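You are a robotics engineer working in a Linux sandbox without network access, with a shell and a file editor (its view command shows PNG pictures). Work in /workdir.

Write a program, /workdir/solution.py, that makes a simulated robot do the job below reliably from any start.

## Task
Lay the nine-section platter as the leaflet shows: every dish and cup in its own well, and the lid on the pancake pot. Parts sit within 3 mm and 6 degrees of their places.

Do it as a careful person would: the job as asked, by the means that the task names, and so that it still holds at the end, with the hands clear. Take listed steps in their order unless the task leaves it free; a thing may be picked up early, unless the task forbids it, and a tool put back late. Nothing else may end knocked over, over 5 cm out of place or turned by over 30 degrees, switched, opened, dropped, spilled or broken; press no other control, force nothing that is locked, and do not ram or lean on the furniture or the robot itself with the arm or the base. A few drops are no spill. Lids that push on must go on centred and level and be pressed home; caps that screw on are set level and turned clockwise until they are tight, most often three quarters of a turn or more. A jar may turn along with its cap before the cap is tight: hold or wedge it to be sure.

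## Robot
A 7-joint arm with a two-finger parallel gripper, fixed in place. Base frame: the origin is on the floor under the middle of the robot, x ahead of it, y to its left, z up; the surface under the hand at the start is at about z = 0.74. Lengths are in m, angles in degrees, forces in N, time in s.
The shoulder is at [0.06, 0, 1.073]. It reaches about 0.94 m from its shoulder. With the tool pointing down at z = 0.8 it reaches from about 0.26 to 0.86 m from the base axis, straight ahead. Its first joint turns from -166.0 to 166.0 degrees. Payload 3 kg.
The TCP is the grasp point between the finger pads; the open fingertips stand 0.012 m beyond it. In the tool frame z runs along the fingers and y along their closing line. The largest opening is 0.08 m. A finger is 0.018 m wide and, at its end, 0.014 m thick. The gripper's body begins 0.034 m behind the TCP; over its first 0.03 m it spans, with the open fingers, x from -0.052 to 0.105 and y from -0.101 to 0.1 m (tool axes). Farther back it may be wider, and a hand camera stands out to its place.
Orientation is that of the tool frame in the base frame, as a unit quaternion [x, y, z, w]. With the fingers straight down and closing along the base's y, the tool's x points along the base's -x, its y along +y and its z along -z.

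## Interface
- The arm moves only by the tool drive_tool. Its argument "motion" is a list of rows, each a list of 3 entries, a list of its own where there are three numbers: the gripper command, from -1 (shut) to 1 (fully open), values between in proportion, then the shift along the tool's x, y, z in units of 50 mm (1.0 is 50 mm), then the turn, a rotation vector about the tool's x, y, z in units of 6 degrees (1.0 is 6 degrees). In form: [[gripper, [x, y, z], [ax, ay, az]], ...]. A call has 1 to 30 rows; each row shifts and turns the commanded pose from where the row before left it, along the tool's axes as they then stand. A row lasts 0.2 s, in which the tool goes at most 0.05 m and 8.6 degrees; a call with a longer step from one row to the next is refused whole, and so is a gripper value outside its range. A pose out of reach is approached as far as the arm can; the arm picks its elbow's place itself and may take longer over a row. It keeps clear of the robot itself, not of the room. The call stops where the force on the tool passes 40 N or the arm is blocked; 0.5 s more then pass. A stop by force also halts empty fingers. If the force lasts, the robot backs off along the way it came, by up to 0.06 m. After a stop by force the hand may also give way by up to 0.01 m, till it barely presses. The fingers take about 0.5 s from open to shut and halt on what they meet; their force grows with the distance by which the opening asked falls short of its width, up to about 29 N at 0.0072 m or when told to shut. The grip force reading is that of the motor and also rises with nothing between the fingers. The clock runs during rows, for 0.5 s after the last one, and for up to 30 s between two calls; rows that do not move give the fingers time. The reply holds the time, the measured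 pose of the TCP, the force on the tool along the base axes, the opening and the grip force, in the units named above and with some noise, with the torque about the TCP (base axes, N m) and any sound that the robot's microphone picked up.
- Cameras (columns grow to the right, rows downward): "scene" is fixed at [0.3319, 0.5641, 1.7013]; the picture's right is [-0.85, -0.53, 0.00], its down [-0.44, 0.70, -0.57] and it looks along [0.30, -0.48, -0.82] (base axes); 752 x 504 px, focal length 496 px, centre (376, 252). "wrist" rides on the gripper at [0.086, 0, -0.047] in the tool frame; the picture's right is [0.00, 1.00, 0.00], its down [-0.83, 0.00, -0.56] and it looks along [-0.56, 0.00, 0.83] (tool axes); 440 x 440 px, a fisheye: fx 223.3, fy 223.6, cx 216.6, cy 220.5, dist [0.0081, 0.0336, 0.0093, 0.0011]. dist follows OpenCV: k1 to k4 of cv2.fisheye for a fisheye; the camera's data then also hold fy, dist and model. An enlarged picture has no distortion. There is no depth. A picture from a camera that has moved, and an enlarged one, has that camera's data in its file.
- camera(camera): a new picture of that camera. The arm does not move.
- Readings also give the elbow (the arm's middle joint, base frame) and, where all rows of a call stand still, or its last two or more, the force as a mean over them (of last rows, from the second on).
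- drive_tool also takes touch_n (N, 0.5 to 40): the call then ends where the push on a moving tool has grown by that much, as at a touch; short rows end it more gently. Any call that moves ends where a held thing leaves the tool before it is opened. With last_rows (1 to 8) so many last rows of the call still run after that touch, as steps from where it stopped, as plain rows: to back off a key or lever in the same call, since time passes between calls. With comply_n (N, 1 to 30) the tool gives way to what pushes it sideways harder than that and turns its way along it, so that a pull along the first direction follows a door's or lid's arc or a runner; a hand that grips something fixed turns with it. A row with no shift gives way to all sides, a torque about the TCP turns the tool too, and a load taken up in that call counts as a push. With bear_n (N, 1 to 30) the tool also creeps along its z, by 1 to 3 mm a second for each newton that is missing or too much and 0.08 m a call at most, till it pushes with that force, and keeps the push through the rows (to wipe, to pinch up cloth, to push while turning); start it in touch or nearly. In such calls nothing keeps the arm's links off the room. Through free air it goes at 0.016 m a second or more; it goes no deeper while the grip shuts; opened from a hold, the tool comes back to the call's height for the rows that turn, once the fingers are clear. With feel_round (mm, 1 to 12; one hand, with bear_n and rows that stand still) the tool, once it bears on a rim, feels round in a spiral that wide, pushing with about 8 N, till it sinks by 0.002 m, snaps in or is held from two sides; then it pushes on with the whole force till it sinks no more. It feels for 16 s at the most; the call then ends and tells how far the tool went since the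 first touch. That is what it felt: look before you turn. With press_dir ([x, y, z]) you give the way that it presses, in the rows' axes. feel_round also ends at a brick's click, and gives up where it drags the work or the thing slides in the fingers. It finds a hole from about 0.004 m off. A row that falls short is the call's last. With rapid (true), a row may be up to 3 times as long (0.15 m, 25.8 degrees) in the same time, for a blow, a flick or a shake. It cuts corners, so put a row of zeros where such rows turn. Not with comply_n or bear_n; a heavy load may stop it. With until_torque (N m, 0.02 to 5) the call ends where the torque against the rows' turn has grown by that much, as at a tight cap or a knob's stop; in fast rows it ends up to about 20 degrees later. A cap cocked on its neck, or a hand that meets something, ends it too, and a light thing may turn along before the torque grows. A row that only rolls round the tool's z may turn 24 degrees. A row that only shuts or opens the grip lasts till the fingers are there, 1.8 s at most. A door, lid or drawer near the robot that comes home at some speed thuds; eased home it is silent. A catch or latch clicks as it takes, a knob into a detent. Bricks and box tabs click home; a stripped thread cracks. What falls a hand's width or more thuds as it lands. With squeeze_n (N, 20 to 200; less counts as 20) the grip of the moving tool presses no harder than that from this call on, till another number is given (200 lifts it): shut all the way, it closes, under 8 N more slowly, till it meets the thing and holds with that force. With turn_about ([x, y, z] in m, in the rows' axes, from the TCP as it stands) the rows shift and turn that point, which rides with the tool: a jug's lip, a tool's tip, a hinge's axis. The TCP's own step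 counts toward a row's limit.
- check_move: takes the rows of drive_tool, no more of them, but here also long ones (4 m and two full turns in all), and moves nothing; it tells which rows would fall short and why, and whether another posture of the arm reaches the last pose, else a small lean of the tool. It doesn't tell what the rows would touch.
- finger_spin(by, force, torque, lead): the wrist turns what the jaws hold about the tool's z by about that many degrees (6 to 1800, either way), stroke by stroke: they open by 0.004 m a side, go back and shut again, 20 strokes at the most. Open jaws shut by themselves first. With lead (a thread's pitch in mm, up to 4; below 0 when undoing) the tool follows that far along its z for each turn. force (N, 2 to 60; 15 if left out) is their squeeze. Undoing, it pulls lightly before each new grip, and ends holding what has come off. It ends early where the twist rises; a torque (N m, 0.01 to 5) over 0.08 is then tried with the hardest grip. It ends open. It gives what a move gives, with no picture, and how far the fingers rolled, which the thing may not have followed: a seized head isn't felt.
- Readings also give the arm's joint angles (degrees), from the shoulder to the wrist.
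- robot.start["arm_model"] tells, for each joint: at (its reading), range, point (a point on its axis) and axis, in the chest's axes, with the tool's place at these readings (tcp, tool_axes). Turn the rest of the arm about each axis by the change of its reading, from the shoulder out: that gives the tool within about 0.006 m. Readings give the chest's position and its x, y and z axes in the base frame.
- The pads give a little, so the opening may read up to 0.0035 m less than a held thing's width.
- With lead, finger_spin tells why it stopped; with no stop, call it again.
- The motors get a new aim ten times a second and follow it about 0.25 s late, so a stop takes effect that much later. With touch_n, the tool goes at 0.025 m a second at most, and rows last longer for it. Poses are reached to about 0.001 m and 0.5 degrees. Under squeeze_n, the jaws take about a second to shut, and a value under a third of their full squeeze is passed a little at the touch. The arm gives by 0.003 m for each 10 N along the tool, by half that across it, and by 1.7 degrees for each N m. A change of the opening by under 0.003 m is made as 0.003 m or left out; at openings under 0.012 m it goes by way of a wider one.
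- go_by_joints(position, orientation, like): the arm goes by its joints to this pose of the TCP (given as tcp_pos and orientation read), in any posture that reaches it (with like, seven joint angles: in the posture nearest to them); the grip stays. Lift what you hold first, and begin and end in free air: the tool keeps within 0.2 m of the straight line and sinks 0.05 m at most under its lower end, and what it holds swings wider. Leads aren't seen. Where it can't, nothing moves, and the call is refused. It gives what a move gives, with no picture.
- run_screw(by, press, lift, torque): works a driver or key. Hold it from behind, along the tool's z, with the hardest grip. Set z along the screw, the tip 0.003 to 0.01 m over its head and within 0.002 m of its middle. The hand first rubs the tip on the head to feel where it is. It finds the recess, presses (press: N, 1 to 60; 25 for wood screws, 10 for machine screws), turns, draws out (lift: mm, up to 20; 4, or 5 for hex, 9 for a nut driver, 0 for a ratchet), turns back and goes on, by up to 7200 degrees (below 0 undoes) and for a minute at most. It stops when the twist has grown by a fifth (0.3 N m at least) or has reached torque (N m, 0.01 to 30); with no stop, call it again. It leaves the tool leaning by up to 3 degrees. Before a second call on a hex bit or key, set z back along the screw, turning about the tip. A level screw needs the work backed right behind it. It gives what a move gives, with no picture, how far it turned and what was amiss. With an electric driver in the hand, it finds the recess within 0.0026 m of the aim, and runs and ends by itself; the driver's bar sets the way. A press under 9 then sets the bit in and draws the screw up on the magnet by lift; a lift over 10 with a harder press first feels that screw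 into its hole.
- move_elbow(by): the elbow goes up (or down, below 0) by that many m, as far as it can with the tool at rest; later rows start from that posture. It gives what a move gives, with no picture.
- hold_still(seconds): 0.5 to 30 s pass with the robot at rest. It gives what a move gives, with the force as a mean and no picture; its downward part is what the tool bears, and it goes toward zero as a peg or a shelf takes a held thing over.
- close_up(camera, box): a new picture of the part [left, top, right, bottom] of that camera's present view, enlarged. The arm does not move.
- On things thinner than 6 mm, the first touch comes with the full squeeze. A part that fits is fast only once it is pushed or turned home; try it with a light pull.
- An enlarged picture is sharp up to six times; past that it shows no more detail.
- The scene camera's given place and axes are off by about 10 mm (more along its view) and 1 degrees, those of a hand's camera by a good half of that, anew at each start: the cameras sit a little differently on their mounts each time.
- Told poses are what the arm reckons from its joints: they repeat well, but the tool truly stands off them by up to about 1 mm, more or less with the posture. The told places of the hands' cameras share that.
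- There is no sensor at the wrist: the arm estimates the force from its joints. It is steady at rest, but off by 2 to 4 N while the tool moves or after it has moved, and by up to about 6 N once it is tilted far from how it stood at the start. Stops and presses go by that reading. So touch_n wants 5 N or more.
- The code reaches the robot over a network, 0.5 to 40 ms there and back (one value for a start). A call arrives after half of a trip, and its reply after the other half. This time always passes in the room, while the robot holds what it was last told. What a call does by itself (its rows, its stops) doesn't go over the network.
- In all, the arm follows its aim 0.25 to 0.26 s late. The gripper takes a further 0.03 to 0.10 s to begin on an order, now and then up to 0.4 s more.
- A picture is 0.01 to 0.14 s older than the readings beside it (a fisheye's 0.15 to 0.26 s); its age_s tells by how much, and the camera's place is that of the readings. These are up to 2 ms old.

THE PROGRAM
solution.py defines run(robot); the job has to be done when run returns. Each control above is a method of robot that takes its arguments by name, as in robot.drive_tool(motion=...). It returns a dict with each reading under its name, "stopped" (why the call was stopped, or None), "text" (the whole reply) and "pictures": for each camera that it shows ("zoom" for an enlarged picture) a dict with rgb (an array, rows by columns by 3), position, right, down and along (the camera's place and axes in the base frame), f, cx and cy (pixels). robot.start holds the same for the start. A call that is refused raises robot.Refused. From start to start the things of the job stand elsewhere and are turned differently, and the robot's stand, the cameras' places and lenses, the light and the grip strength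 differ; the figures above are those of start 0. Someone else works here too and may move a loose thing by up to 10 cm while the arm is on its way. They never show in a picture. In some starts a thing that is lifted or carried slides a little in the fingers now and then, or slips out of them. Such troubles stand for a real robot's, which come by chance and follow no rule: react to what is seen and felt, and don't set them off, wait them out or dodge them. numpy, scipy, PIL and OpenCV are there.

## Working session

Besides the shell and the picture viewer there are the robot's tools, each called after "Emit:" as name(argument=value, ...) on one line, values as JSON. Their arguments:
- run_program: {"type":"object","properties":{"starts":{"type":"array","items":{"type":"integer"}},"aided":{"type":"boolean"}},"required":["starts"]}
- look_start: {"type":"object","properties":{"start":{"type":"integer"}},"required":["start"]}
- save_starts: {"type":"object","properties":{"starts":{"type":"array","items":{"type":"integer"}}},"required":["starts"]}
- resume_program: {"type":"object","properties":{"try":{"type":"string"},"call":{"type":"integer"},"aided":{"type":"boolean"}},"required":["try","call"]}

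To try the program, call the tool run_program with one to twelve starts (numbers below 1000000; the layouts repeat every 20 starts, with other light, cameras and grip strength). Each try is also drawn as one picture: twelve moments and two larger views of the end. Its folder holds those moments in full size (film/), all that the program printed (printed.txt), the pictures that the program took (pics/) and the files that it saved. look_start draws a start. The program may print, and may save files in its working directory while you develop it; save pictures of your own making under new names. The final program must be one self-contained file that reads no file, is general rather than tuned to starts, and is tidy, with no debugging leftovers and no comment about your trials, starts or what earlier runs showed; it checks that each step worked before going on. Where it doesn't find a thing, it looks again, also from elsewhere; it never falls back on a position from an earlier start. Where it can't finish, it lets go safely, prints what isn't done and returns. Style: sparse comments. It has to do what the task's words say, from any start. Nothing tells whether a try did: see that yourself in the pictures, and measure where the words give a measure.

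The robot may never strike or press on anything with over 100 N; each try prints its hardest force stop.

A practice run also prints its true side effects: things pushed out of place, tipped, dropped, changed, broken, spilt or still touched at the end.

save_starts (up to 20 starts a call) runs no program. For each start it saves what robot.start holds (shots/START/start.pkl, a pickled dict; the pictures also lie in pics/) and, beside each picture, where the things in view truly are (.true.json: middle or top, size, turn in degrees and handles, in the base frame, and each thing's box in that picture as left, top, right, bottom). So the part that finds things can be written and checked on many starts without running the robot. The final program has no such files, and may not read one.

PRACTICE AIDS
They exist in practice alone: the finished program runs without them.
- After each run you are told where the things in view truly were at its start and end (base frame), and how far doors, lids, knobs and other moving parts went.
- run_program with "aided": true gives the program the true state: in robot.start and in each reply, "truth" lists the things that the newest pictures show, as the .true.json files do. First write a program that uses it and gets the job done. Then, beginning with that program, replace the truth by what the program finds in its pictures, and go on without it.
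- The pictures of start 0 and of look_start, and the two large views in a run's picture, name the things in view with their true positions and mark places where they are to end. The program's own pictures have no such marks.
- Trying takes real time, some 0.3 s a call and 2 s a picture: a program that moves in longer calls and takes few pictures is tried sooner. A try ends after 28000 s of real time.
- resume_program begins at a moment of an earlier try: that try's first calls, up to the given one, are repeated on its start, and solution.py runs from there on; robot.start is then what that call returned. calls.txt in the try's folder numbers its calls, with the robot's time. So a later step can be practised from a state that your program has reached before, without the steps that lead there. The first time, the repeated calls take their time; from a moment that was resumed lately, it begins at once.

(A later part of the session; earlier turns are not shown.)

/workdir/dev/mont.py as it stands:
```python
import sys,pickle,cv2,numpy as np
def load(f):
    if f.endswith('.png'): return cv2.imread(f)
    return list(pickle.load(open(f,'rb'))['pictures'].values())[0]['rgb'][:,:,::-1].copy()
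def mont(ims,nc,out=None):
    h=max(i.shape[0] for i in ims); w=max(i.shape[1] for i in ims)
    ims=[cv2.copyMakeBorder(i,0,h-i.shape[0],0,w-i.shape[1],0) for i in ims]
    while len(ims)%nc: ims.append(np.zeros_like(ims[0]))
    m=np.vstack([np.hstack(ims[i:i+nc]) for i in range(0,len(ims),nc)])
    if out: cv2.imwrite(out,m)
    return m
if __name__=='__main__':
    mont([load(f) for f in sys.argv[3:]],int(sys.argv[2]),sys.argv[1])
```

```bash
cd /workdir && cat dev/lib.py dev/hook.py dev/t11.py dev/t9.py
```

```text
import pickle, glob, json, sys, os
for f in sorted(glob.glob('/workdir/src/[a-y]_*.py')): exec(compile(open(f).read(),f,'exec'))
np.set_printoptions(precision=2,suppress=True,linewidth=170)
from mont import mont
def toolpose(r):
    m=np.eye(4); m[:3,:3]=Rotation.from_quat(r['orientation']).as_matrix(); m[:3,3]=r['tcp_pos']; return m
NOM=np.eye(4); NOM[:3,:3]=np.c_[[0,1,0],[-0.82687,0,-0.5624],[-0.5624,0,0.82687]]; NOM[:3,3]=(0.0857,0,-0.0475)
def loadview(f,mount,width=0.08):
    r=pickle.load(open(f,'rb')) if isinstance(f,str) else f
    p=list(r['pictures'].values())[-1]; v=View(p,np.eye(4),width,mount)
    v=View(p,v.told@inverse(NOM),width,mount); v.reply=r; return v
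def show(m): return '[%.1f %.1f %.1f] yaw %.2f tilt %.2f'%(*(m[:3,3]*1000),yaw_of(m),tilt_of(m))
def overlay(v,items,scale=2,gamma=0.7):
    im=cv2.resize((255*(v.rgb[:,:,::-1]/255)**gamma).astype(np.uint8),None,fx=scale,fy=scale,interpolation=cv2.INTER_CUBIC)
    for it in items:
        lines,where=it[:2]; seen=v.visible_edges(lines,where,it[2] if len(it)>2 else ())
        if not len(seen): continue
        _,_,off,w=v.trace(seen,where,2.5)
        for q,o,ww in zip((v.project(apply(where,seen['at']))+0.5)*scale-0.5,off,w):
            cv2.circle(im,(int(q[0]*16),int(q[1]*16)),16,(0,255,0) if ww>0.3 and abs(o)<1 else (255,0,255),-1,cv2.LINE_AA,4)
    return im

import re
_maps={}
def picmap(run):
    if run not in _maps:
        calls=[int(l.split()[0]) for l in open(run+'/calls.txt') if 'camera' in l]
        files=sorted(int(os.path.basename(f).split('_')[0]) for f in glob.glob(run+'/pics/*_wrist.png'))[1:]
        _maps[run]=dict(zip(calls,files))
    return _maps[run]
def loadpic(run,n):
    f='%s/pics/%03d_wrist'%(run,picmap(run)[n]); p=json.load(open(f+'.json')); p['rgb']=cv2.imread(f+'.png')[:,:,::-1].copy(); return p
_P=r'\[(\S+) (\S+) (\S+)\] y(\S+) t(\S+)'
def _ps(m): return flat(float(m[0])/1000,float(m[1])/1000,float(m[2])/1000,float(m[3]))
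class Run:
    """log of a run: per picture call what was measured"""
    def __init__(s,run):
        s.run=run; s.ev={}; s.width={}; s.load={}; s.laid={}; w=0.08; cur=None; laid=set(); s.mount=np.eye(4)
        for l in open(run+'/log.txt'):
            t=l.split()
            if len(t)<3 or not t[0].isdigit(): continue
            n=int(t[0]); k=t[2]
            if k=='move': w=float(t[-1])
            if k=='PICK': cur=' '.join(t[3:]); laid=laid-{cur}
            if k=='RELEASE':
                o=re.search(_P,l).groups()
                if abs(float(o[0]))+abs(float(o[1]))<8: laid=laid|{cur}
                cur=None
            if k=='SURVEY':
                a=re.findall(r'\[([^\]]*)\]',l); s.mount=pose(np.array(a[0].split(),float)/1000,np.array(a[1].split(),float))
            s.width[n]=w; s.load[n]=cur; s.laid[n]=laid
            if k=='measure':
                name=re.match(r'(.*?) (None|\[)',l.split('measure ')[1]).group(1); ps=re.findall(_P,l)
                s.ev.setdefault(n,[]).append(('measure',name,_ps(ps[0]),'None' not in l,l))
            if k=='platter': s.ev.setdefault(n,[]).append(('platter','platter',_ps(re.findall(_P,l)[0]),t[3]=='True',l))
            if k=='hold': s.ev.setdefault(n,[]).append(('hold',cur,_ps(re.findall(_P,l)[0]),True,l))
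            if k=='TROUBLE' and 'seen in the fingers' in l: s.ev.setdefault(n,[]).append(('hold',cur,None,False,l))
    def has(s,n): return n in picmap(s.run)
    def view(s,n): return loadview({'pictures':{'wrist':loadpic(s.run,n)}},s.mount,s.width.get(n,0.08))
    def solids(s,n,P):
        sc=Scene(); sc.platter.where=P; out=[]
        for p in sc.parts:
            p.where=p.target
            if p.name in s.laid[n]: out.append(p.solid)
        return out
SH={p.name:p.shape for p in Scene().parts}; SH['tray']=TRAY
def nominal_held(sh): return inverse(down(90,(0,0,sh.height-sh.depth+FINGERTIP)))
def label(im,t): cv2.putText(im,t,(5,20),0,0.6,(0,0,0),3); cv2.putText(im,t,(5,20),0,0.6,(255,255,255),1); return im


# ---- development wrapper ----
import pickle as _pk, traceback as _tb, time as _time
_LOG = open('log.txt', 'w', buffering=1)
_state = dict(n=0, t=0.0, truth={})
def _show(m): return 'None' if m is None else '[%.1f %.1f %.1f] y%.1f t%.1f' % (*(m[:3, 3] * 1000), yaw_of(m), tilt_of(m))
def _log(*a): print('%3d %6.1f' % (_state['n'], _state['t']), *a, file=_LOG)
def _truth(thing):
    nm = {'lid': 'pancake pot lid', 'platter': 'lacquer platter'}.get(thing.name, thing.name)
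    if nm == 'tray': nm = 'cream topping tray' if thing.where is None or thing.where[1, 3] > 0.05 else 'grey topping tray'
    t = _state['truth'].get(nm)
    return '' if not t else 'TRUE %s y%s t%s' % (np.round(np.array([*t['centre'][:2], t['foot_top_z'][0]]) * 1000), t['yaw'] + (90 if thing.shape is DISH else 0), t['tilt'])
class _Rec:
    def __init__(self, robot):
        self.r, self.start, self.Refused, self.calls = robot, robot.start, robot.Refused, []
    def __getattr__(self, name):
        def call(**kw):
            rep = getattr(self.r, name)(**kw)
            _state['n'] += 1; _state['t'] = rep.get('t', _state['t'])
            if rep.get('truth'): _state['truth'] = {t['name']: t for t in rep['truth']}
            keep = dict(rep); keep['pictures'] = {k: dict(p, rgb=cv2.imencode('.png', p['rgb'])[1]) for k, p in (rep.get('pictures') or {}).items()}
            self.calls.append((name, kw, keep))
            if name == 'drive_tool' and (rep['stopped'] or 'ound' in rep['text']):
                _log('   stop:', rep['stopped'], '| F', rep['wrist_force'], 'w', rep['width'], '|', ' '.join(l for l in rep['text'].split('\n') if 'ound' in l)[:200])
            return rep
        return call
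def _wrap(cls, name, after=None, before=None):
    f = getattr(cls, name)
    def g(self, *a, **k):
        if before: before(self, *a, **k)
        r = f(self, *a, **k)
        if after: after(self, r, *a, **k)
        return r
    setattr(cls, name, g)
def _meas(s, r, view, thing, guess):
    if r is not None or thing.seen:
        w = r if r is not None else guess
        c = colour(view, thing.shape, w) if thing.tint is not None else None
        _log('  measure', thing.name, _show(r), 'was', _show(guess), 'a%.2f' % agreement([view], thing.shape.edges, w), '' if c is None else 'c%.2f' % np.linalg.norm(c - thing.tint), _truth(thing))
_wrap(Scene, 'measure', _meas)
def _fp(s, r, view, guess=None, blockers=()):
    b = [*blockers, *[p.solid for p in s.standing()]]
    n, k = view.support(PLATTER.edges, s.platter.where, b)
    _log('  platter', r, _show(s.platter.where), 'n%d a%.2f' % (n, k / max(n, 1)), _truth(s.platter))
_wrap(Scene, 'follow_platter', _fp)
def _mh(j, r, view):
    h = j.held; loc = pose(turn=(0, 180, 0)) @ h
    _log('  hold', np.round(h[:3, 3] * 1000, 1), 'lean', np.round(np.degrees(h[:2, 2]), 1), 'yaw %.1f' % wrap(yaw_of(loc), 90), 'a%.2f' % agreement([view], j.load.shape.held_edges, view.tool @ h), 'w', j.arm.opening, _show(view.tool @ h), _truth(j.load))
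_wrap(Job, 'measure_hold', _mh)
def _mv(a, r, *goals, **k):
    e = a.tool[:3, 3] - goals[-1][:3, 3]
    _log(' move', r, np.round(goals[-1][:3, 3] * 1000, 1), 'psi %.0f tw %.0f' % (facing(goals[-1]), twist(goals[-1])), 'err', np.round(e * 1000, 1), {q: v for q, v in k.items() if q == 'touch_n'} or '', 'w', a.opening)
_wrap(Arm, 'move', _mv)
for _n in ('lay', 'search', 'pull_tray', 'return_tray', 'put', 'pick'):
    _wrap(Job, _n, before=lambda j, t, *a, _n=_n: _log(_n.upper(), t.name))
for _n in ('inspect', 'let_go', 'find_platter'):
    _wrap(Job, _n, before=lambda j, _n=_n: _log(_n.upper()))
_wrap(Job, 'survey', lambda j, r: _log('SURVEY mount', np.round(j.arm.mount[:3, 3] * 1000, 1), np.round(turn_of(j.arm.mount), 2), _show(j.scene.platter.where), [p.name for p in j.scene.parts if not p.seen], len(j.scene.trays)))
_wrap(Job, 'release', before=lambda j, o: _log('RELEASE', j.load.name, 'off', _show(inverse(j.load.target) @ j.arm.tool @ j.held), 'open', round(o, 4)))
_ti = Trouble.__init__
Trouble.__init__ = lambda self, *a: (_log('TROUBLE', *a), _ti(self, *a))[1]
_run = run
def run(robot):
    rec = _Rec(robot)
    try:
        _run(rec)
    except Exception:
        _log(_tb.format_exc()); print(_tb.format_exc()[-600:])
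    finally:
        if not hasattr(robot, 'replay'):
            _pk.dump((robot.start, rec.calls), open('rec.pkl', 'wb'))
from lib import *
S={}
for run in sys.argv[1:]:
    R=Run(run)
    for n,ev in R.ev.items():
        for e in ev:
            if e[0]=='hold' and SH[e[1]] is not DISH and len(S.setdefault((SH[e[1]].radius,SH[e[1]].height,run),[]))<40: S[SH[e[1]].radius,SH[e[1]].height,run].append((R.view(n),SH[e[1]]))
for k,L in S.items():
    sh=L[0][1]; g=nominal_held(sh); res={}; H=[]
    for v,_ in L:
        w=fit([v],sh.held_edges,v.tool@g,(0.003,0.0005,0.003,0.4,0.05,0.5),(3,2,2),pivot=inverse(g))
        w2=fit([v],sh.held_edges,v.tool@g,(0.003,0.0005,0.003,0.4,4,0.5),(3,2,2),pivot=inverse(g)); h=inverse(v.tool)@w; h2=inverse(v.tool)@w2
        H.append([*((h[:3,3]-g[:3,3])*1000),agreement([v],sh.held_edges,w),(h2[0,3]-g[0,3])*1000,np.degrees(h2[0,2]),agreement([v],sh.held_edges,w2)])
        E=v.visible_edges(sh.held_edges,w,()); _,_,off,wt=v.trace(E,w,2.5)
        for l,o,q in zip(E,off,wt):
            if q>0.3: res.setdefault(('flank' if l['along'][2] else round(l['at'][2]*1000,1),round(np.hypot(*l['at'][:2])*1000,1),'near' if l['out'][1]<-0.6 else 'far' if l['out'][1]>0.6 else 'side'),[]).append(o)
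    print(k,len(L),'\n  mean',np.mean(H,0),'\n  std ',np.std(H,0))
    print('  ',' '.join('%s/%s/%s:%.2f(%d)'%(*kk,np.median(o),len(o)) for kk,o in res.items()))
from lib import *
import time
for run in sys.argv[1:]:
    R=Run(run); cnt={}
    for n,ev in R.ev.items():
        for e in ev:
            if e[0]!='hold': continue
            cnt[e[1]]=cnt.get(e[1],0)+1
            if cnt[e[1]]>(6 if SH[e[1]] is not DISH else 3): continue
            v=R.view(n); sh=SH[e[1]]; g=nominal_held(sh)
            if sh is DISH:
                if e[2] is None: continue
                if abs(wrap(yaw_of(v.tool@g)-yaw_of(e[2])))>90: g=flat(0,0,0,180)@g
            out=[]
            for reaches in ((3,2,2),(4,3,2,2)):
                w=fit([v],sh.held_edges,v.tool@g,(0.003,0.0005,0.003,0.4,4,0.5),reaches,pivot=inverse(g)); h=inverse(v.tool)@w
                out.append('%s lean %s a%.2f'%(h[:3,3]*1000,np.degrees(h[:2,2]),agreement([v],sh.held_edges,w)))
            print(run[-1],n,e[1][:8],e[3],*out,sep=' | ')
```

View /workdir/start0/pics/000_scene.png

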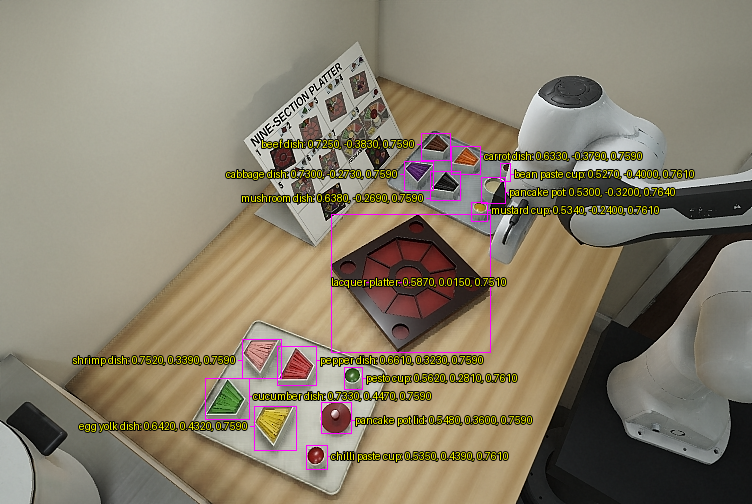

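```bash
cd /workdir && ls runs runs/008_start0 | head -40; sed -n 1,140p runs/008_start3/log.txt | cut -c1-210; nproc
```

```text
runs:
002_start1
003_start1
004_start0
005_start0
006_start1
006_start3
006_start4
007_start0
007_start3
008_start0
008_start3

runs/008_start0:
calls.txt
film
film.png
log.txt
pics
printed.txt
solution.py
  0    0.0 FIND_PLATTER
  1    2.9  move True [ 550.   30. 1000.] psi -0 tw 4 err [-0.8  0.3 -0.2]  w 0.0801
  3    5.5  move True [593.6 161.9 950. ] psi -0 tw 17 err [0.1 0.2 0.3]  w 0.0801
  5    9.1  move True [593.6 161.9 900. ] psi -80 tw 97 err [-0.1 -0.3 -0.7]  w 0.0801
  7   15.0  move True [593.6 161.9 950. ] psi 90 tw -73 err [0.3 0.2 0. ]  w 0.0801
  9   18.6  move True [593.6 161.9 900. ] psi 170 tw -153 err [-0.1 -0.3  0.6]  w 0.0801
 11   22.2  move True [600.  491.9 970. ] psi 90 tw -48 err [-0.2 -0.3  0.8]  w 0.0801
 12   22.2   measure tray [637.5 517.9 740.1] y2.1 t0.0 was [638.0 518.9 740.0] y1.5 t0.0 a0.99  TRUE [637. 518. 740.] y-88.0 t0
 12   22.2   measure egg yolk dish [645.7 572.3 744.0] y-178.2 t0.0 was [645.5 572.9 744.0] y-175.0 t0.0 a1.00 c0.01 TRUE [646. 573. 744.] y182.0 t0
 12   22.2   measure cucumber dish [737.5 575.7 744.0] y2.0 t0.0 was [737.0 575.9 744.0] y0.0 t0.0 a0.99 c0.02 TRUE [738. 576. 744.] y2.0 t0
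 12   22.2   measure pepper dish [649.4 462.9 744.0] y1.9 t0.0 was [650.0 463.4 744.0] y0.0 t0.0 a1.00 c0.02 TRUE [649. 463. 744.] y2.0 t0
 12   22.2   measure shrimp dish [741.2 466.2 744.0] y-178.1 t0.0 was [741.5 466.4 744.0] y180.0 t0.0 a1.00 c0.02 TRUE [741. 466. 744.] y182.0 t0
 12   22.2   measure pesto cup [545.8 434.2 744.0] y0.0 t0.0 was [545.0 434.9 744.0] y0.0 t0.0 a1.00 c0.04 TRUE [545. 435. 744.] y2.0 t0
 12   22.2   measure chilli paste cup [539.9 594.0 744.0] y0.0 t0.0 was [540.5 593.9 744.0] y0.0 t0.0 a0.98 c0.06 TRUE [540. 595. 744.] y2.0 t0
 12   22.2   measure lid [542.6 514.3 744.0] y0.0 t0.0 was [543.5 512.9 744.0] y0.0 t0.0 a0.99 c0.09 TRUE [542. 515. 744.] y2.0 t0
 13   30.9  move True [ 600.  -168.1  970. ] psi -90 tw 73 err [ 0.6  0.2 -1.7]  w 0.0801
 14   30.9   measure tray [644.1 -175.2 740.1] y0.4 t0.0 was [644.0 -174.1 740.0] y0.0 t0.0 a1.00  
 14   30.9   measure carrot dish [654.2 -229.4 744.0] y0.2 t0.0 was [654.5 -229.6 744.0] y0.0 t0.0 a1.00 c0.02 TRUE [ 653. -231.  744.] y0.0 t0
 14   30.9   measure cabbage dish [745.5 -119.4 744.0] y-179.7 t0.0 was [746.0 -118.6 744.0] y180.0 t0.0 a0.99 c0.04 TRUE [ 745. -121.  744.] y180.0 t0
 14   30.9   measure beef dish [746.3 -229.0 744.0] y0.3 t0.0 was [746.0 -229.6 744.0] y0.0 t0.0 a1.00 c0.03 TRUE [ 745. -231.  744.] y0.0 t0
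 14   30.9   measure mushroom dish [653.6 -119.9 744.0] y0.4 t0.0 was [653.0 -120.1 744.0] y0.0 t0.0 a1.00 c0.04 TRUE [ 653. -121.  744.] y0.0 t0
 14   30.9   measure mustard cup [549.0 -95.5 744.0] y0.0 t0.0 was [549.5 -94.6 744.0] y0.0 t0.0 a1.00 c0.03 TRUE [548. -96. 744.] y0.0 t0
 14   30.9   measure bean paste cup [549.6 -255.0 744.0] y-0.0 t0.0 was [549.5 -255.1 744.0] y0.0 t0.0 a0.97 c0.07 TRUE [ 548. -256.  744.] y0.0 t0
 14   30.9   measure pancake pot [549.3 -175.2 744.0] y0.0 t0.0 was [549.5 -175.6 744.0] y0.0 t0.0 a1.00 c0.02 TRUE [ 548. -176.  744.] y0.0 t0
 14   30.9 SURVEY mount [ 2.5 -4.   1.9] [-0.14  0.11  0.05] [592.5 164.5 740.0] y32.4 t0.0 [] 2
 14   30.9 LAY cucumber dish
 14   30.9 PULL_TRAY tray
 15   39.4  move True [607.5 517.9 970. ] psi 90 tw -47 err [-0.3  0.1  0.8]  w 0.0801
 16   39.4   measure tray [637.6 518.3 740.1] y2.0 t0.0 was [637.5 517.9 740.1] y2.1 t0.0 a0.99  TRUE [637. 518. 740.] y-88.0 t0
 16   39.4   measure cucumber dish [737.8 576.1 744.0] y2.2 t0.0 was [737.5 575.7 744.0] y2.0 t0.0 a1.00 c0.04 TRUE [738. 576. 744.] y2.0 t0
 16   39.4   measure egg yolk dish [645.8 572.9 744.0] y-178.2 t0.0 was [645.7 572.3 744.0] y-178.2 t0.0 a1.00 c0.08 TRUE [646. 573. 744.] y182.0 t0
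 16   39.4   measure shrimp dish [741.3 466.7 744.0] y-178.2 t0.0 was [741.2 466.2 744.0] y-178.1 t0.0 a1.00 c0.01 TRUE [741. 466. 744.] y182.0 t0
 16   39.4   measure pepper dish [649.5 463.3 744.0] y2.0 t0.0 was [649.4 462.9 744.0] y1.9 t0.0 a1.00 c0.09 TRUE [649. 463. 744.] y2.0 t0
 16   39.4   measure pesto cup [545.7 434.9 744.0] y0.0 t0.0 was [545.8 434.2 744.0] y0.0 t0.0 a1.00 c0.06 TRUE [545. 435. 744.] y2.0 t0
 16   39.4   measure chilli paste cup [540.1 594.7 744.0] y0.0 t0.0 was [539.9 594.0 744.0] y0.0 t0.0 a0.98 c0.21 TRUE [540. 595. 744.] y2.0 t0
 16   39.4   measure lid [542.7 514.9 744.0] y0.0 t0.0 was [542.6 514.3 744.0] y0.0 t0.0 a1.00 c0.07 TRUE [542. 515. 744.] y2.0 t0
 17   41.7  move True [485.2 483.1 849.1] psi 92 tw -43 err [-0.4  0.7  0.4]  w 0.0216
 18   43.6  move True [485.2 483.1 809.1] psi 92 tw -43 err [-0.3  0.   0.1]  w 0.0216
 19   46.5  move True [485.2 483.1 759.1] psi 92 tw -43 err [-0.3  0.1  0.2] {'touch_n': 6.0} w 0.0216
 21   52.4  move True [315.3 476.3 759.1] psi 92 tw -30 err [0.2 1.1 0.3]  w 0.0026
 23   55.6  move True [315.4 477.  834.3] psi 92 tw -30 err [-0.5  0.3 -0.1]  w 0.0216
 24   57.9  move True [438.1 514.7 970. ] psi 90 tw -36 err [ 0.6  0.2 -0.4]  w 0.0216
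 25   57.9   measure tray [468.3 513.3 740.1] y2.3 t0.0 was [468.1 514.7 740.1] y2.0 t0.0 a0.99  TRUE [468. 513. 740.] y-88.0 t0
 25   57.9   measure cucumber dish [568.0 571.5 744.0] y2.4 t0.0 was [568.3 572.4 744.0] y2.2 t0.0 a1.00 c0.08 TRUE [568. 571. 744.] y2.0 t0
 25   57.9   measure egg yolk dish [476.2 567.9 744.0] y-178.0 t0.0 was [476.3 569.3 744.0] y-178.2 t0.0 a1.00 c0.10 TRUE [476. 568. 744.] y182.0 t0
 25   57.9   measure shrimp dish [572.2 462.0 744.0] y-177.9 t0.0 was [571.8 463.1 744.0] y-178.2 t0.0 a1.00 c0.04 TRUE [572. 461. 744.] y182.0 t0
 25   57.9   measure pepper dish [480.2 458.2 744.0] y2.2 t0.0 was [480.0 459.7 744.0] y2.0 t0.0 a1.00 c0.10 TRUE [480. 458. 744.] y2.0 t0
 25   57.9   measure pesto cup [376.6 429.2 744.0] y0.0 t0.0 was [376.2 431.2 744.0] y0.0 t0.0 a1.00 c0.14 TRUE [376. 429. 744.] y2.0 t0
 25   57.9   measure chilli paste cup [370.3 589.0 744.0] y0.0 t0.0 was [370.6 591.0 744.0] y0.0 t0.0 a0.99 c0.07 TRUE [370. 589. 744.] y2.0 t0
 25   57.9   measure lid [373.0 509.4 744.0] y0.0 t0.0 was [373.1 511.3 744.0] y0.0 t0.0 a0.99 c0.06 TRUE [373. 509. 744.] y2.0 t0
 26   60.4  move True [568.  571.5 846.5] psi 92 tw -44 err [-0.1  0.1  0.1]  w 0.0725
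 27   60.4   measure cucumber dish [568.2 570.6 744.0] y2.2 t0.0 was [568.0 571.5 744.0] y2.4 t0.0 a1.00 c0.21 TRUE [568. 571. 744.] y2.0 t0
 27   60.4   measure egg yolk dish [476.4 567.0 744.0] y-177.7 t0.0 was [476.2 567.9 744.0] y-178.0 t0.0 a1.00 c0.19 TRUE [476. 568. 744.] y182.0 t0
 27   60.4 PICK cucumber dish
 28   62.2  move True [568.2 570.6 826.5] psi 92 tw -44 err [0.5 0.  0.4]  w 0.0725
 29   65.4  move True [568.2 570.6 771.5] psi 92 tw -44 err [ 0.2 -0.3  0. ] {'touch_n': 6.0} w 0.0725
 31   68.4  move True [568.3 570.4 824.5] psi 92 tw -44 err [-0.6 -0.2  0.8]  w 0.0546
 32   68.4   hold [ 0.3 -0.2 27.6] lean [0.1 0. ] yaw -0.1 a0.96 w 0.0546 [567.9 570.0 797.7] y2.5 t0.2 TRUE [568. 571. 798.] y2.0 t0
 32   68.4 PUT cucumber dish
 33   71.9  move True [608.3 237.3 824.6] psi 168 tw -144 err [-0.3 -0.  -0.1]  w 0.0546
 34   71.9   hold [ 0.6 -0.1 27.7] lean [0.1 0.1] yaw -0.3 a0.94 w 0.0546 [608.5 237.1 796.8] y77.0 t0.3 TRUE [607. 237. 797.] y77.0 t0
 34   71.9   platter True [592.8 164.1 740.4] y32.4 t0.1 n122 a0.95 TRUE [592. 164. 740.] y-58.0 t0
 35   73.1  move True [608.5 237.  824.6] psi 168 tw -144 err [0.1 0.8 0.3]  w 0.0546
 36   75.3  move True [608.5 237.  794.2] psi 168 tw -144 err [0.1 0.4 0.1] {'touch_n': 6.0} w 0.0546
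 37   75.3   hold [ 0.7 -0.  27.6] lean [0.  0.2] yaw -0.5 a0.99 w 0.0546 [609.5 237.3 766.7] y77.3 t0.5 TRUE [608. 237. 767.] y77.0 t0
 37   75.3   platter True [592.8 163.8 740.6] y32.4 t0.1 n126 a0.89 TRUE [592. 164. 740.] y-58.0 t0
 38   76.4  move True [608.4 236.9 794.2] psi 168 tw -145 err [-0.6 -0.3  0.5]  w 0.0546
 39   78.0    stop: stopped in row 4: the force on the tool changed by as much as was asked; the commanded pose now lies on the row's line, as far along as the tool got | F [1.2, -2.1, -0.9] w 0.0546 | 
 39   78.0  move False [608.4 236.9 773.2] psi 168 tw -145 err [-0.   0.3  4.4] {'touch_n': 6.0} w 0.0546
 39   78.0 RELEASE cucumber dish off [0.1 0.1 -0.6] y-0.2 t0.2 open 0.065
 41   81.2  move True [608.5 237.1 852.5] psi 168 tw -145 err [ 0.3  0.1 -0.4]  w 0.0645
 42   81.2   platter True [592.8 164.0 740.4] y32.4 t0.1 n207 a0.97 TRUE [592. 164. 740.] y-58.0 t0
 42   81.2   measure cucumber dish [608.9 237.0 750.4] y77.6 t0.0 was [609.1 236.9 750.0] y77.2 t0.2 a1.00 c0.27 TRUE [608. 237. 750.] y77.0 t0
 42   81.2 LAY carrot dish
 44   90.2  move True [ 654.2 -229.4  846.5] psi -90 tw 69 err [ 2.   0.2 -1.3]  w 0.0725
 45   90.2   measure carrot dish [653.6 -229.5 744.0] y0.4 t0.0 was [654.2 -229.4 744.0] y0.2 t0.0 a1.00 c0.15 TRUE [ 653. -231.  744.] y0.0 t0
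 45   90.2   measure beef dish [745.5 -229.0 744.0] y0.3 t0.0 was [746.3 -229.0 744.0] y0.3 t0.0 a1.00 c0.25 TRUE [ 745. -231.  744.] y0.0 t0
 45   90.2   measure bean paste cup [549.4 -254.8 744.0] y0.0 t0.0 was [549.6 -255.0 744.0] y-0.0 t0.0 a1.00 c0.18 TRUE [ 548. -256.  744.] y0.0 t0
 45   90.2   measure pancake pot [549.1 -175.3 744.0] y0.0 t0.0 was [549.3 -175.2 744.0] y0.0 t0.0 a0.93 c0.17 TRUE [ 548. -176.  744.] y0.0 t0
 45   90.2 PICK carrot dish
 46   91.4  move True [ 653.6 -229.5  826.5] psi -90 tw 68 err [ 0.3  0.1 -0.8]  w 0.0725
 47   94.5  move True [ 653.6 -229.5  771.5] psi -90 tw 68 err [ 0.6 -0.   0. ] {'touch_n': 6.0} w 0.0725
 49   97.5  move True [ 654.  -229.5  824.5] psi -89 tw 68 err [ 0.3 -0.2 -0.7]  w 0.0546
 50   97.5   hold [-0.2  0.6 27.7] lean [ 0.4 -0.1] yaw -0.1 a0.94 w 0.0546 [655.0 -229.9 796.1] y0.6 t0.4 TRUE [ 654. -231.  796.] y0.0 t0
 50   97.5 PUT carrot dish
 51  100.9  move True [655.3 203.8 824.9] psi -58 tw 76 err [ 0.7 -0.1  1.1]  w 0.0546
 52  100.9   hold [ 0.   0.5 27.5] lean [0.2 0. ] yaw 0.1 a0.92 w 0.0546 [656.2 204.2 798.5] y32.5 t0.4 TRUE [656. 203. 798.] y32.0 t1
 52  100.9   platter True [592.2 164.2 740.4] y32.4 t0.0 n95 a0.82 TRUE [592. 164. 740.] y-58.0 t0
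 53  102.0  move True [654.9 203.9 824.9] psi -58 tw 77 err [ 1.1 -0.2  1. ]  w 0.0546
 54  104.2  move True [654.9 203.9 794. ] psi -58 tw 77 err [0. 0. 0.] {'touch_n': 6.0} w 0.0546
 55  104.2   hold [ 0.7  0.8 27.6] lean [-0.3  0. ] yaw 0.3 a0.96 w 0.0546 [655.1 204.9 766.4] y32.3 t0.4 TRUE [655. 203. 766.] y32.0 t0
 55  104.2   platter True [592.2 164.3 740.2] y32.4 t0.1 n88 a0.70 TRUE [592. 164. 740.] y-58.0 t0
 56  105.4  move True [654.8 203.4 794. ] psi -58 tw 77 err [0.1 0.1 0.5]  w 0.0546
 57  107.0    stop: stopped in row 5: the force on the tool changed by as much as was asked; the commanded pose now lies on the row's line, as far along as the tool got | F [0.8, 0.6, 1.6] w 0.0546 | 
 57  107.0  move False [654.9 203.4 773. ] psi -58 tw 77 err [-0.4  0.6  4.7] {'touch_n': 6.0} w 0.0546
 57  107.0 RELEASE carrot dish off [0.1 0.7 -0.3] y-0.0 t0.1 open 0.065
 59  110.2  move True [654.4 203.7 852.7] psi -58 tw 77 err [-0.5  0.1 -0.3]  w 0.0645
 60  110.2   platter True [592.3 164.4 739.9] y32.4 t0.1 n196 a0.96 TRUE [592. 164. 740.] y-58.0 t0
 60  110.2   measure carrot dish None was [655.0 204.9 750.1] y32.3 t0.2 a0.97 c0.68 TRUE [655. 203. 750.] y32.0 t0
 60  110.2 TROUBLE it does not sit in its place
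 60  110.2 LET_GO
 60  110.2 LAY carrot dish
 60  110.2 SEARCH carrot dish
 61  112.0  move True [655.  204.9 890. ] psi -58 tw 77 err [0.  0.1 0.3]  w 0.0645
 62  112.0   platter True [592.3 164.2 739.9] y32.4 t0.1 n252 a0.99 TRUE [592. 164. 740.] y-58.0 t0
 62  112.0   measure carrot dish [655.2 204.2 750.0] y32.2 t0.0 was [656.5 201.9 744.0] y30.0 t0.0 a0.99 c0.37 TRUE [655. 203. 750.] y32.0 t0
 63  113.6  move True [655.2 204.2 852.5] psi -58 tw 77 err [ 0.4 -0.3  0. ]  w 0.0725
 64  113.6   platter True [592.1 164.2 740.1] y32.5 t0.1 n193 a0.97 TRUE [592. 164. 740.] y-58.0 t0
 64  113.6   measure carrot dish None was [655.2 204.2 750.0] y32.2 t0.0 a0.98 c0.77 TRUE [655. 203. 750.] y32.0 t0
 64  113.6 SEARCH carrot dish
 65  115.5  move True [655.2 204.2 890. ] psi -58 tw 77 err [-0.2  0.4 -0.1]  w 0.0725
 66  115.5   platter True [592.2 164.3 740.1] y32.4 t0.1 n251 a0.99 TRUE [592. 164. 740.] y-58.0 t0
 66  115.5   measure carrot dish [655.2 204.1 750.2] y32.1 t0.0 was [656.7 201.2 744.0] y30.0 t0.0 a0.99 c0.37 TRUE [655. 203. 750.] y32.0 t0
 67  117.1  move True [655.2 204.1 852.7] psi -58 tw 77 err [-0.1  0.4  0.4]  w 0.0725
 68  117.1   platter True [592.2 164.3 740.1] y32.5 t0.1 n196 a0.96 TRUE [592. 164. 740.] y-58.0 t0
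 68  117.1   measure carrot dish None was [655.2 204.1 750.2] y32.1 t0.0 a0.93 c0.68 TRUE [655. 203. 750.] y32.0 t0
 68  117.1 SEARCH carrot dish
 69  118.9  move True [655.2 204.1 890. ] psi -57 tw 76 err [ 0.3 -0.1  0.2]  w 0.0725
 70  118.9   platter True [592.3 164.0 739.9] y32.4 t0.2 n252 a0.99 TRUE [592. 164. 740.] y-58.0 t0
 70  118.9   measure carrot dish [655.2 203.9 750.1] y32.2 t0.0 was [656.7 201.1 744.0] y30.0 t0.0 a1.00 c0.38 TRUE [655. 203. 750.] y32.0 t0
 71  120.6  move True [655.2 203.9 852.6] psi -58 tw 77 err [-0.6 -0.3 -0.7]  w 0.0725
 72  120.6   platter True [592.4 164.4 740.1] y32.4 t0.1 n193 a0.97 TRUE [592. 164. 740.] y-58.0 t0
 72  120.6   measure carrot dish None was [655.2 203.9 750.1] y32.2 t0.0 a0.89 c0.83 TRUE [655. 203. 750.] y32.0 t0
 72  120.6 SEARCH carrot dish
 73  122.5  move True [655.2 203.9 890. ] psi -58 tw 77 err [ 0.4  0.4 -0.2]  w 0.0725
 74  122.5   platter True [592.3 164.0 739.8] y32.4 t0.1 n251 a0.99 TRUE [592. 164. 740.] y-58.0 t0
 74  122.5   measure carrot dish [655.3 204.0 750.0] y32.1 t0.0 was [656.7 202.4 744.0] y30.0 t0.0 a0.99 c0.40 TRUE [655. 203. 750.] y32.0 t0
 75  124.0  move True [655.3 204.  852.5] psi -58 tw 77 err [-0.5 -0.1 -0.2]  w 0.0725
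 76  124.0   platter True [592.3 164.5 740.1] y32.5 t0.1 n195 a0.97 TRUE [592. 164. 740.] y-58.0 t0
 76  124.0   measure carrot dish None was [655.3 204.0 750.0] y32.1 t0.0 a0.89 c0.73 TRUE [655. 203. 750.] y32.0 t0
 76  124.0 SEARCH carrot dish
 77  125.9  move True [655.3 204.  890. ] psi -58 tw 77 err [0.1 0.2 0.3]  w 0.0725
 78  125.9   platter True [592.1 164.2 740.0] y32.4 t0.1 n252 a0.99 TRUE [592. 164. 740.] y-58.0 t0
 78  125.9   measure carrot dish [655.0 204.1 750.1] y32.1 t0.0 was [656.8 202.5 744.0] y30.0 t0.0 a1.00 c0.36 TRUE [655. 203. 750.] y32.0 t0
 79  127.5  move True [655.  204.1 852.6] psi -58 tw 77 err [-0.  -0.1  0.2]  w 0.0725
 80  127.5   platter True [592.3 164.4 739.9] y32.5 t0.1 n194 a0.96 TRUE [592. 164. 740.] y-58.0 t0
 80  127.5   measure carrot dish None was [655.0 204.1 750.1] y32.1 t0.0 a0.94 c0.76 TRUE [655. 203. 750.] y32.0 t0
 80  127.5 SEARCH carrot dish
 81  129.4  move True [655.  204.1 890. ] psi -58 tw 77 err [ 0.1 -0.8 -0.4]  w 0.0725
 82  129.4   platter True [592.4 164.1 739.7] y32.4 t0.1 n250 a0.99 TRUE [592. 164. 740.] y-58.0 t0
2
```

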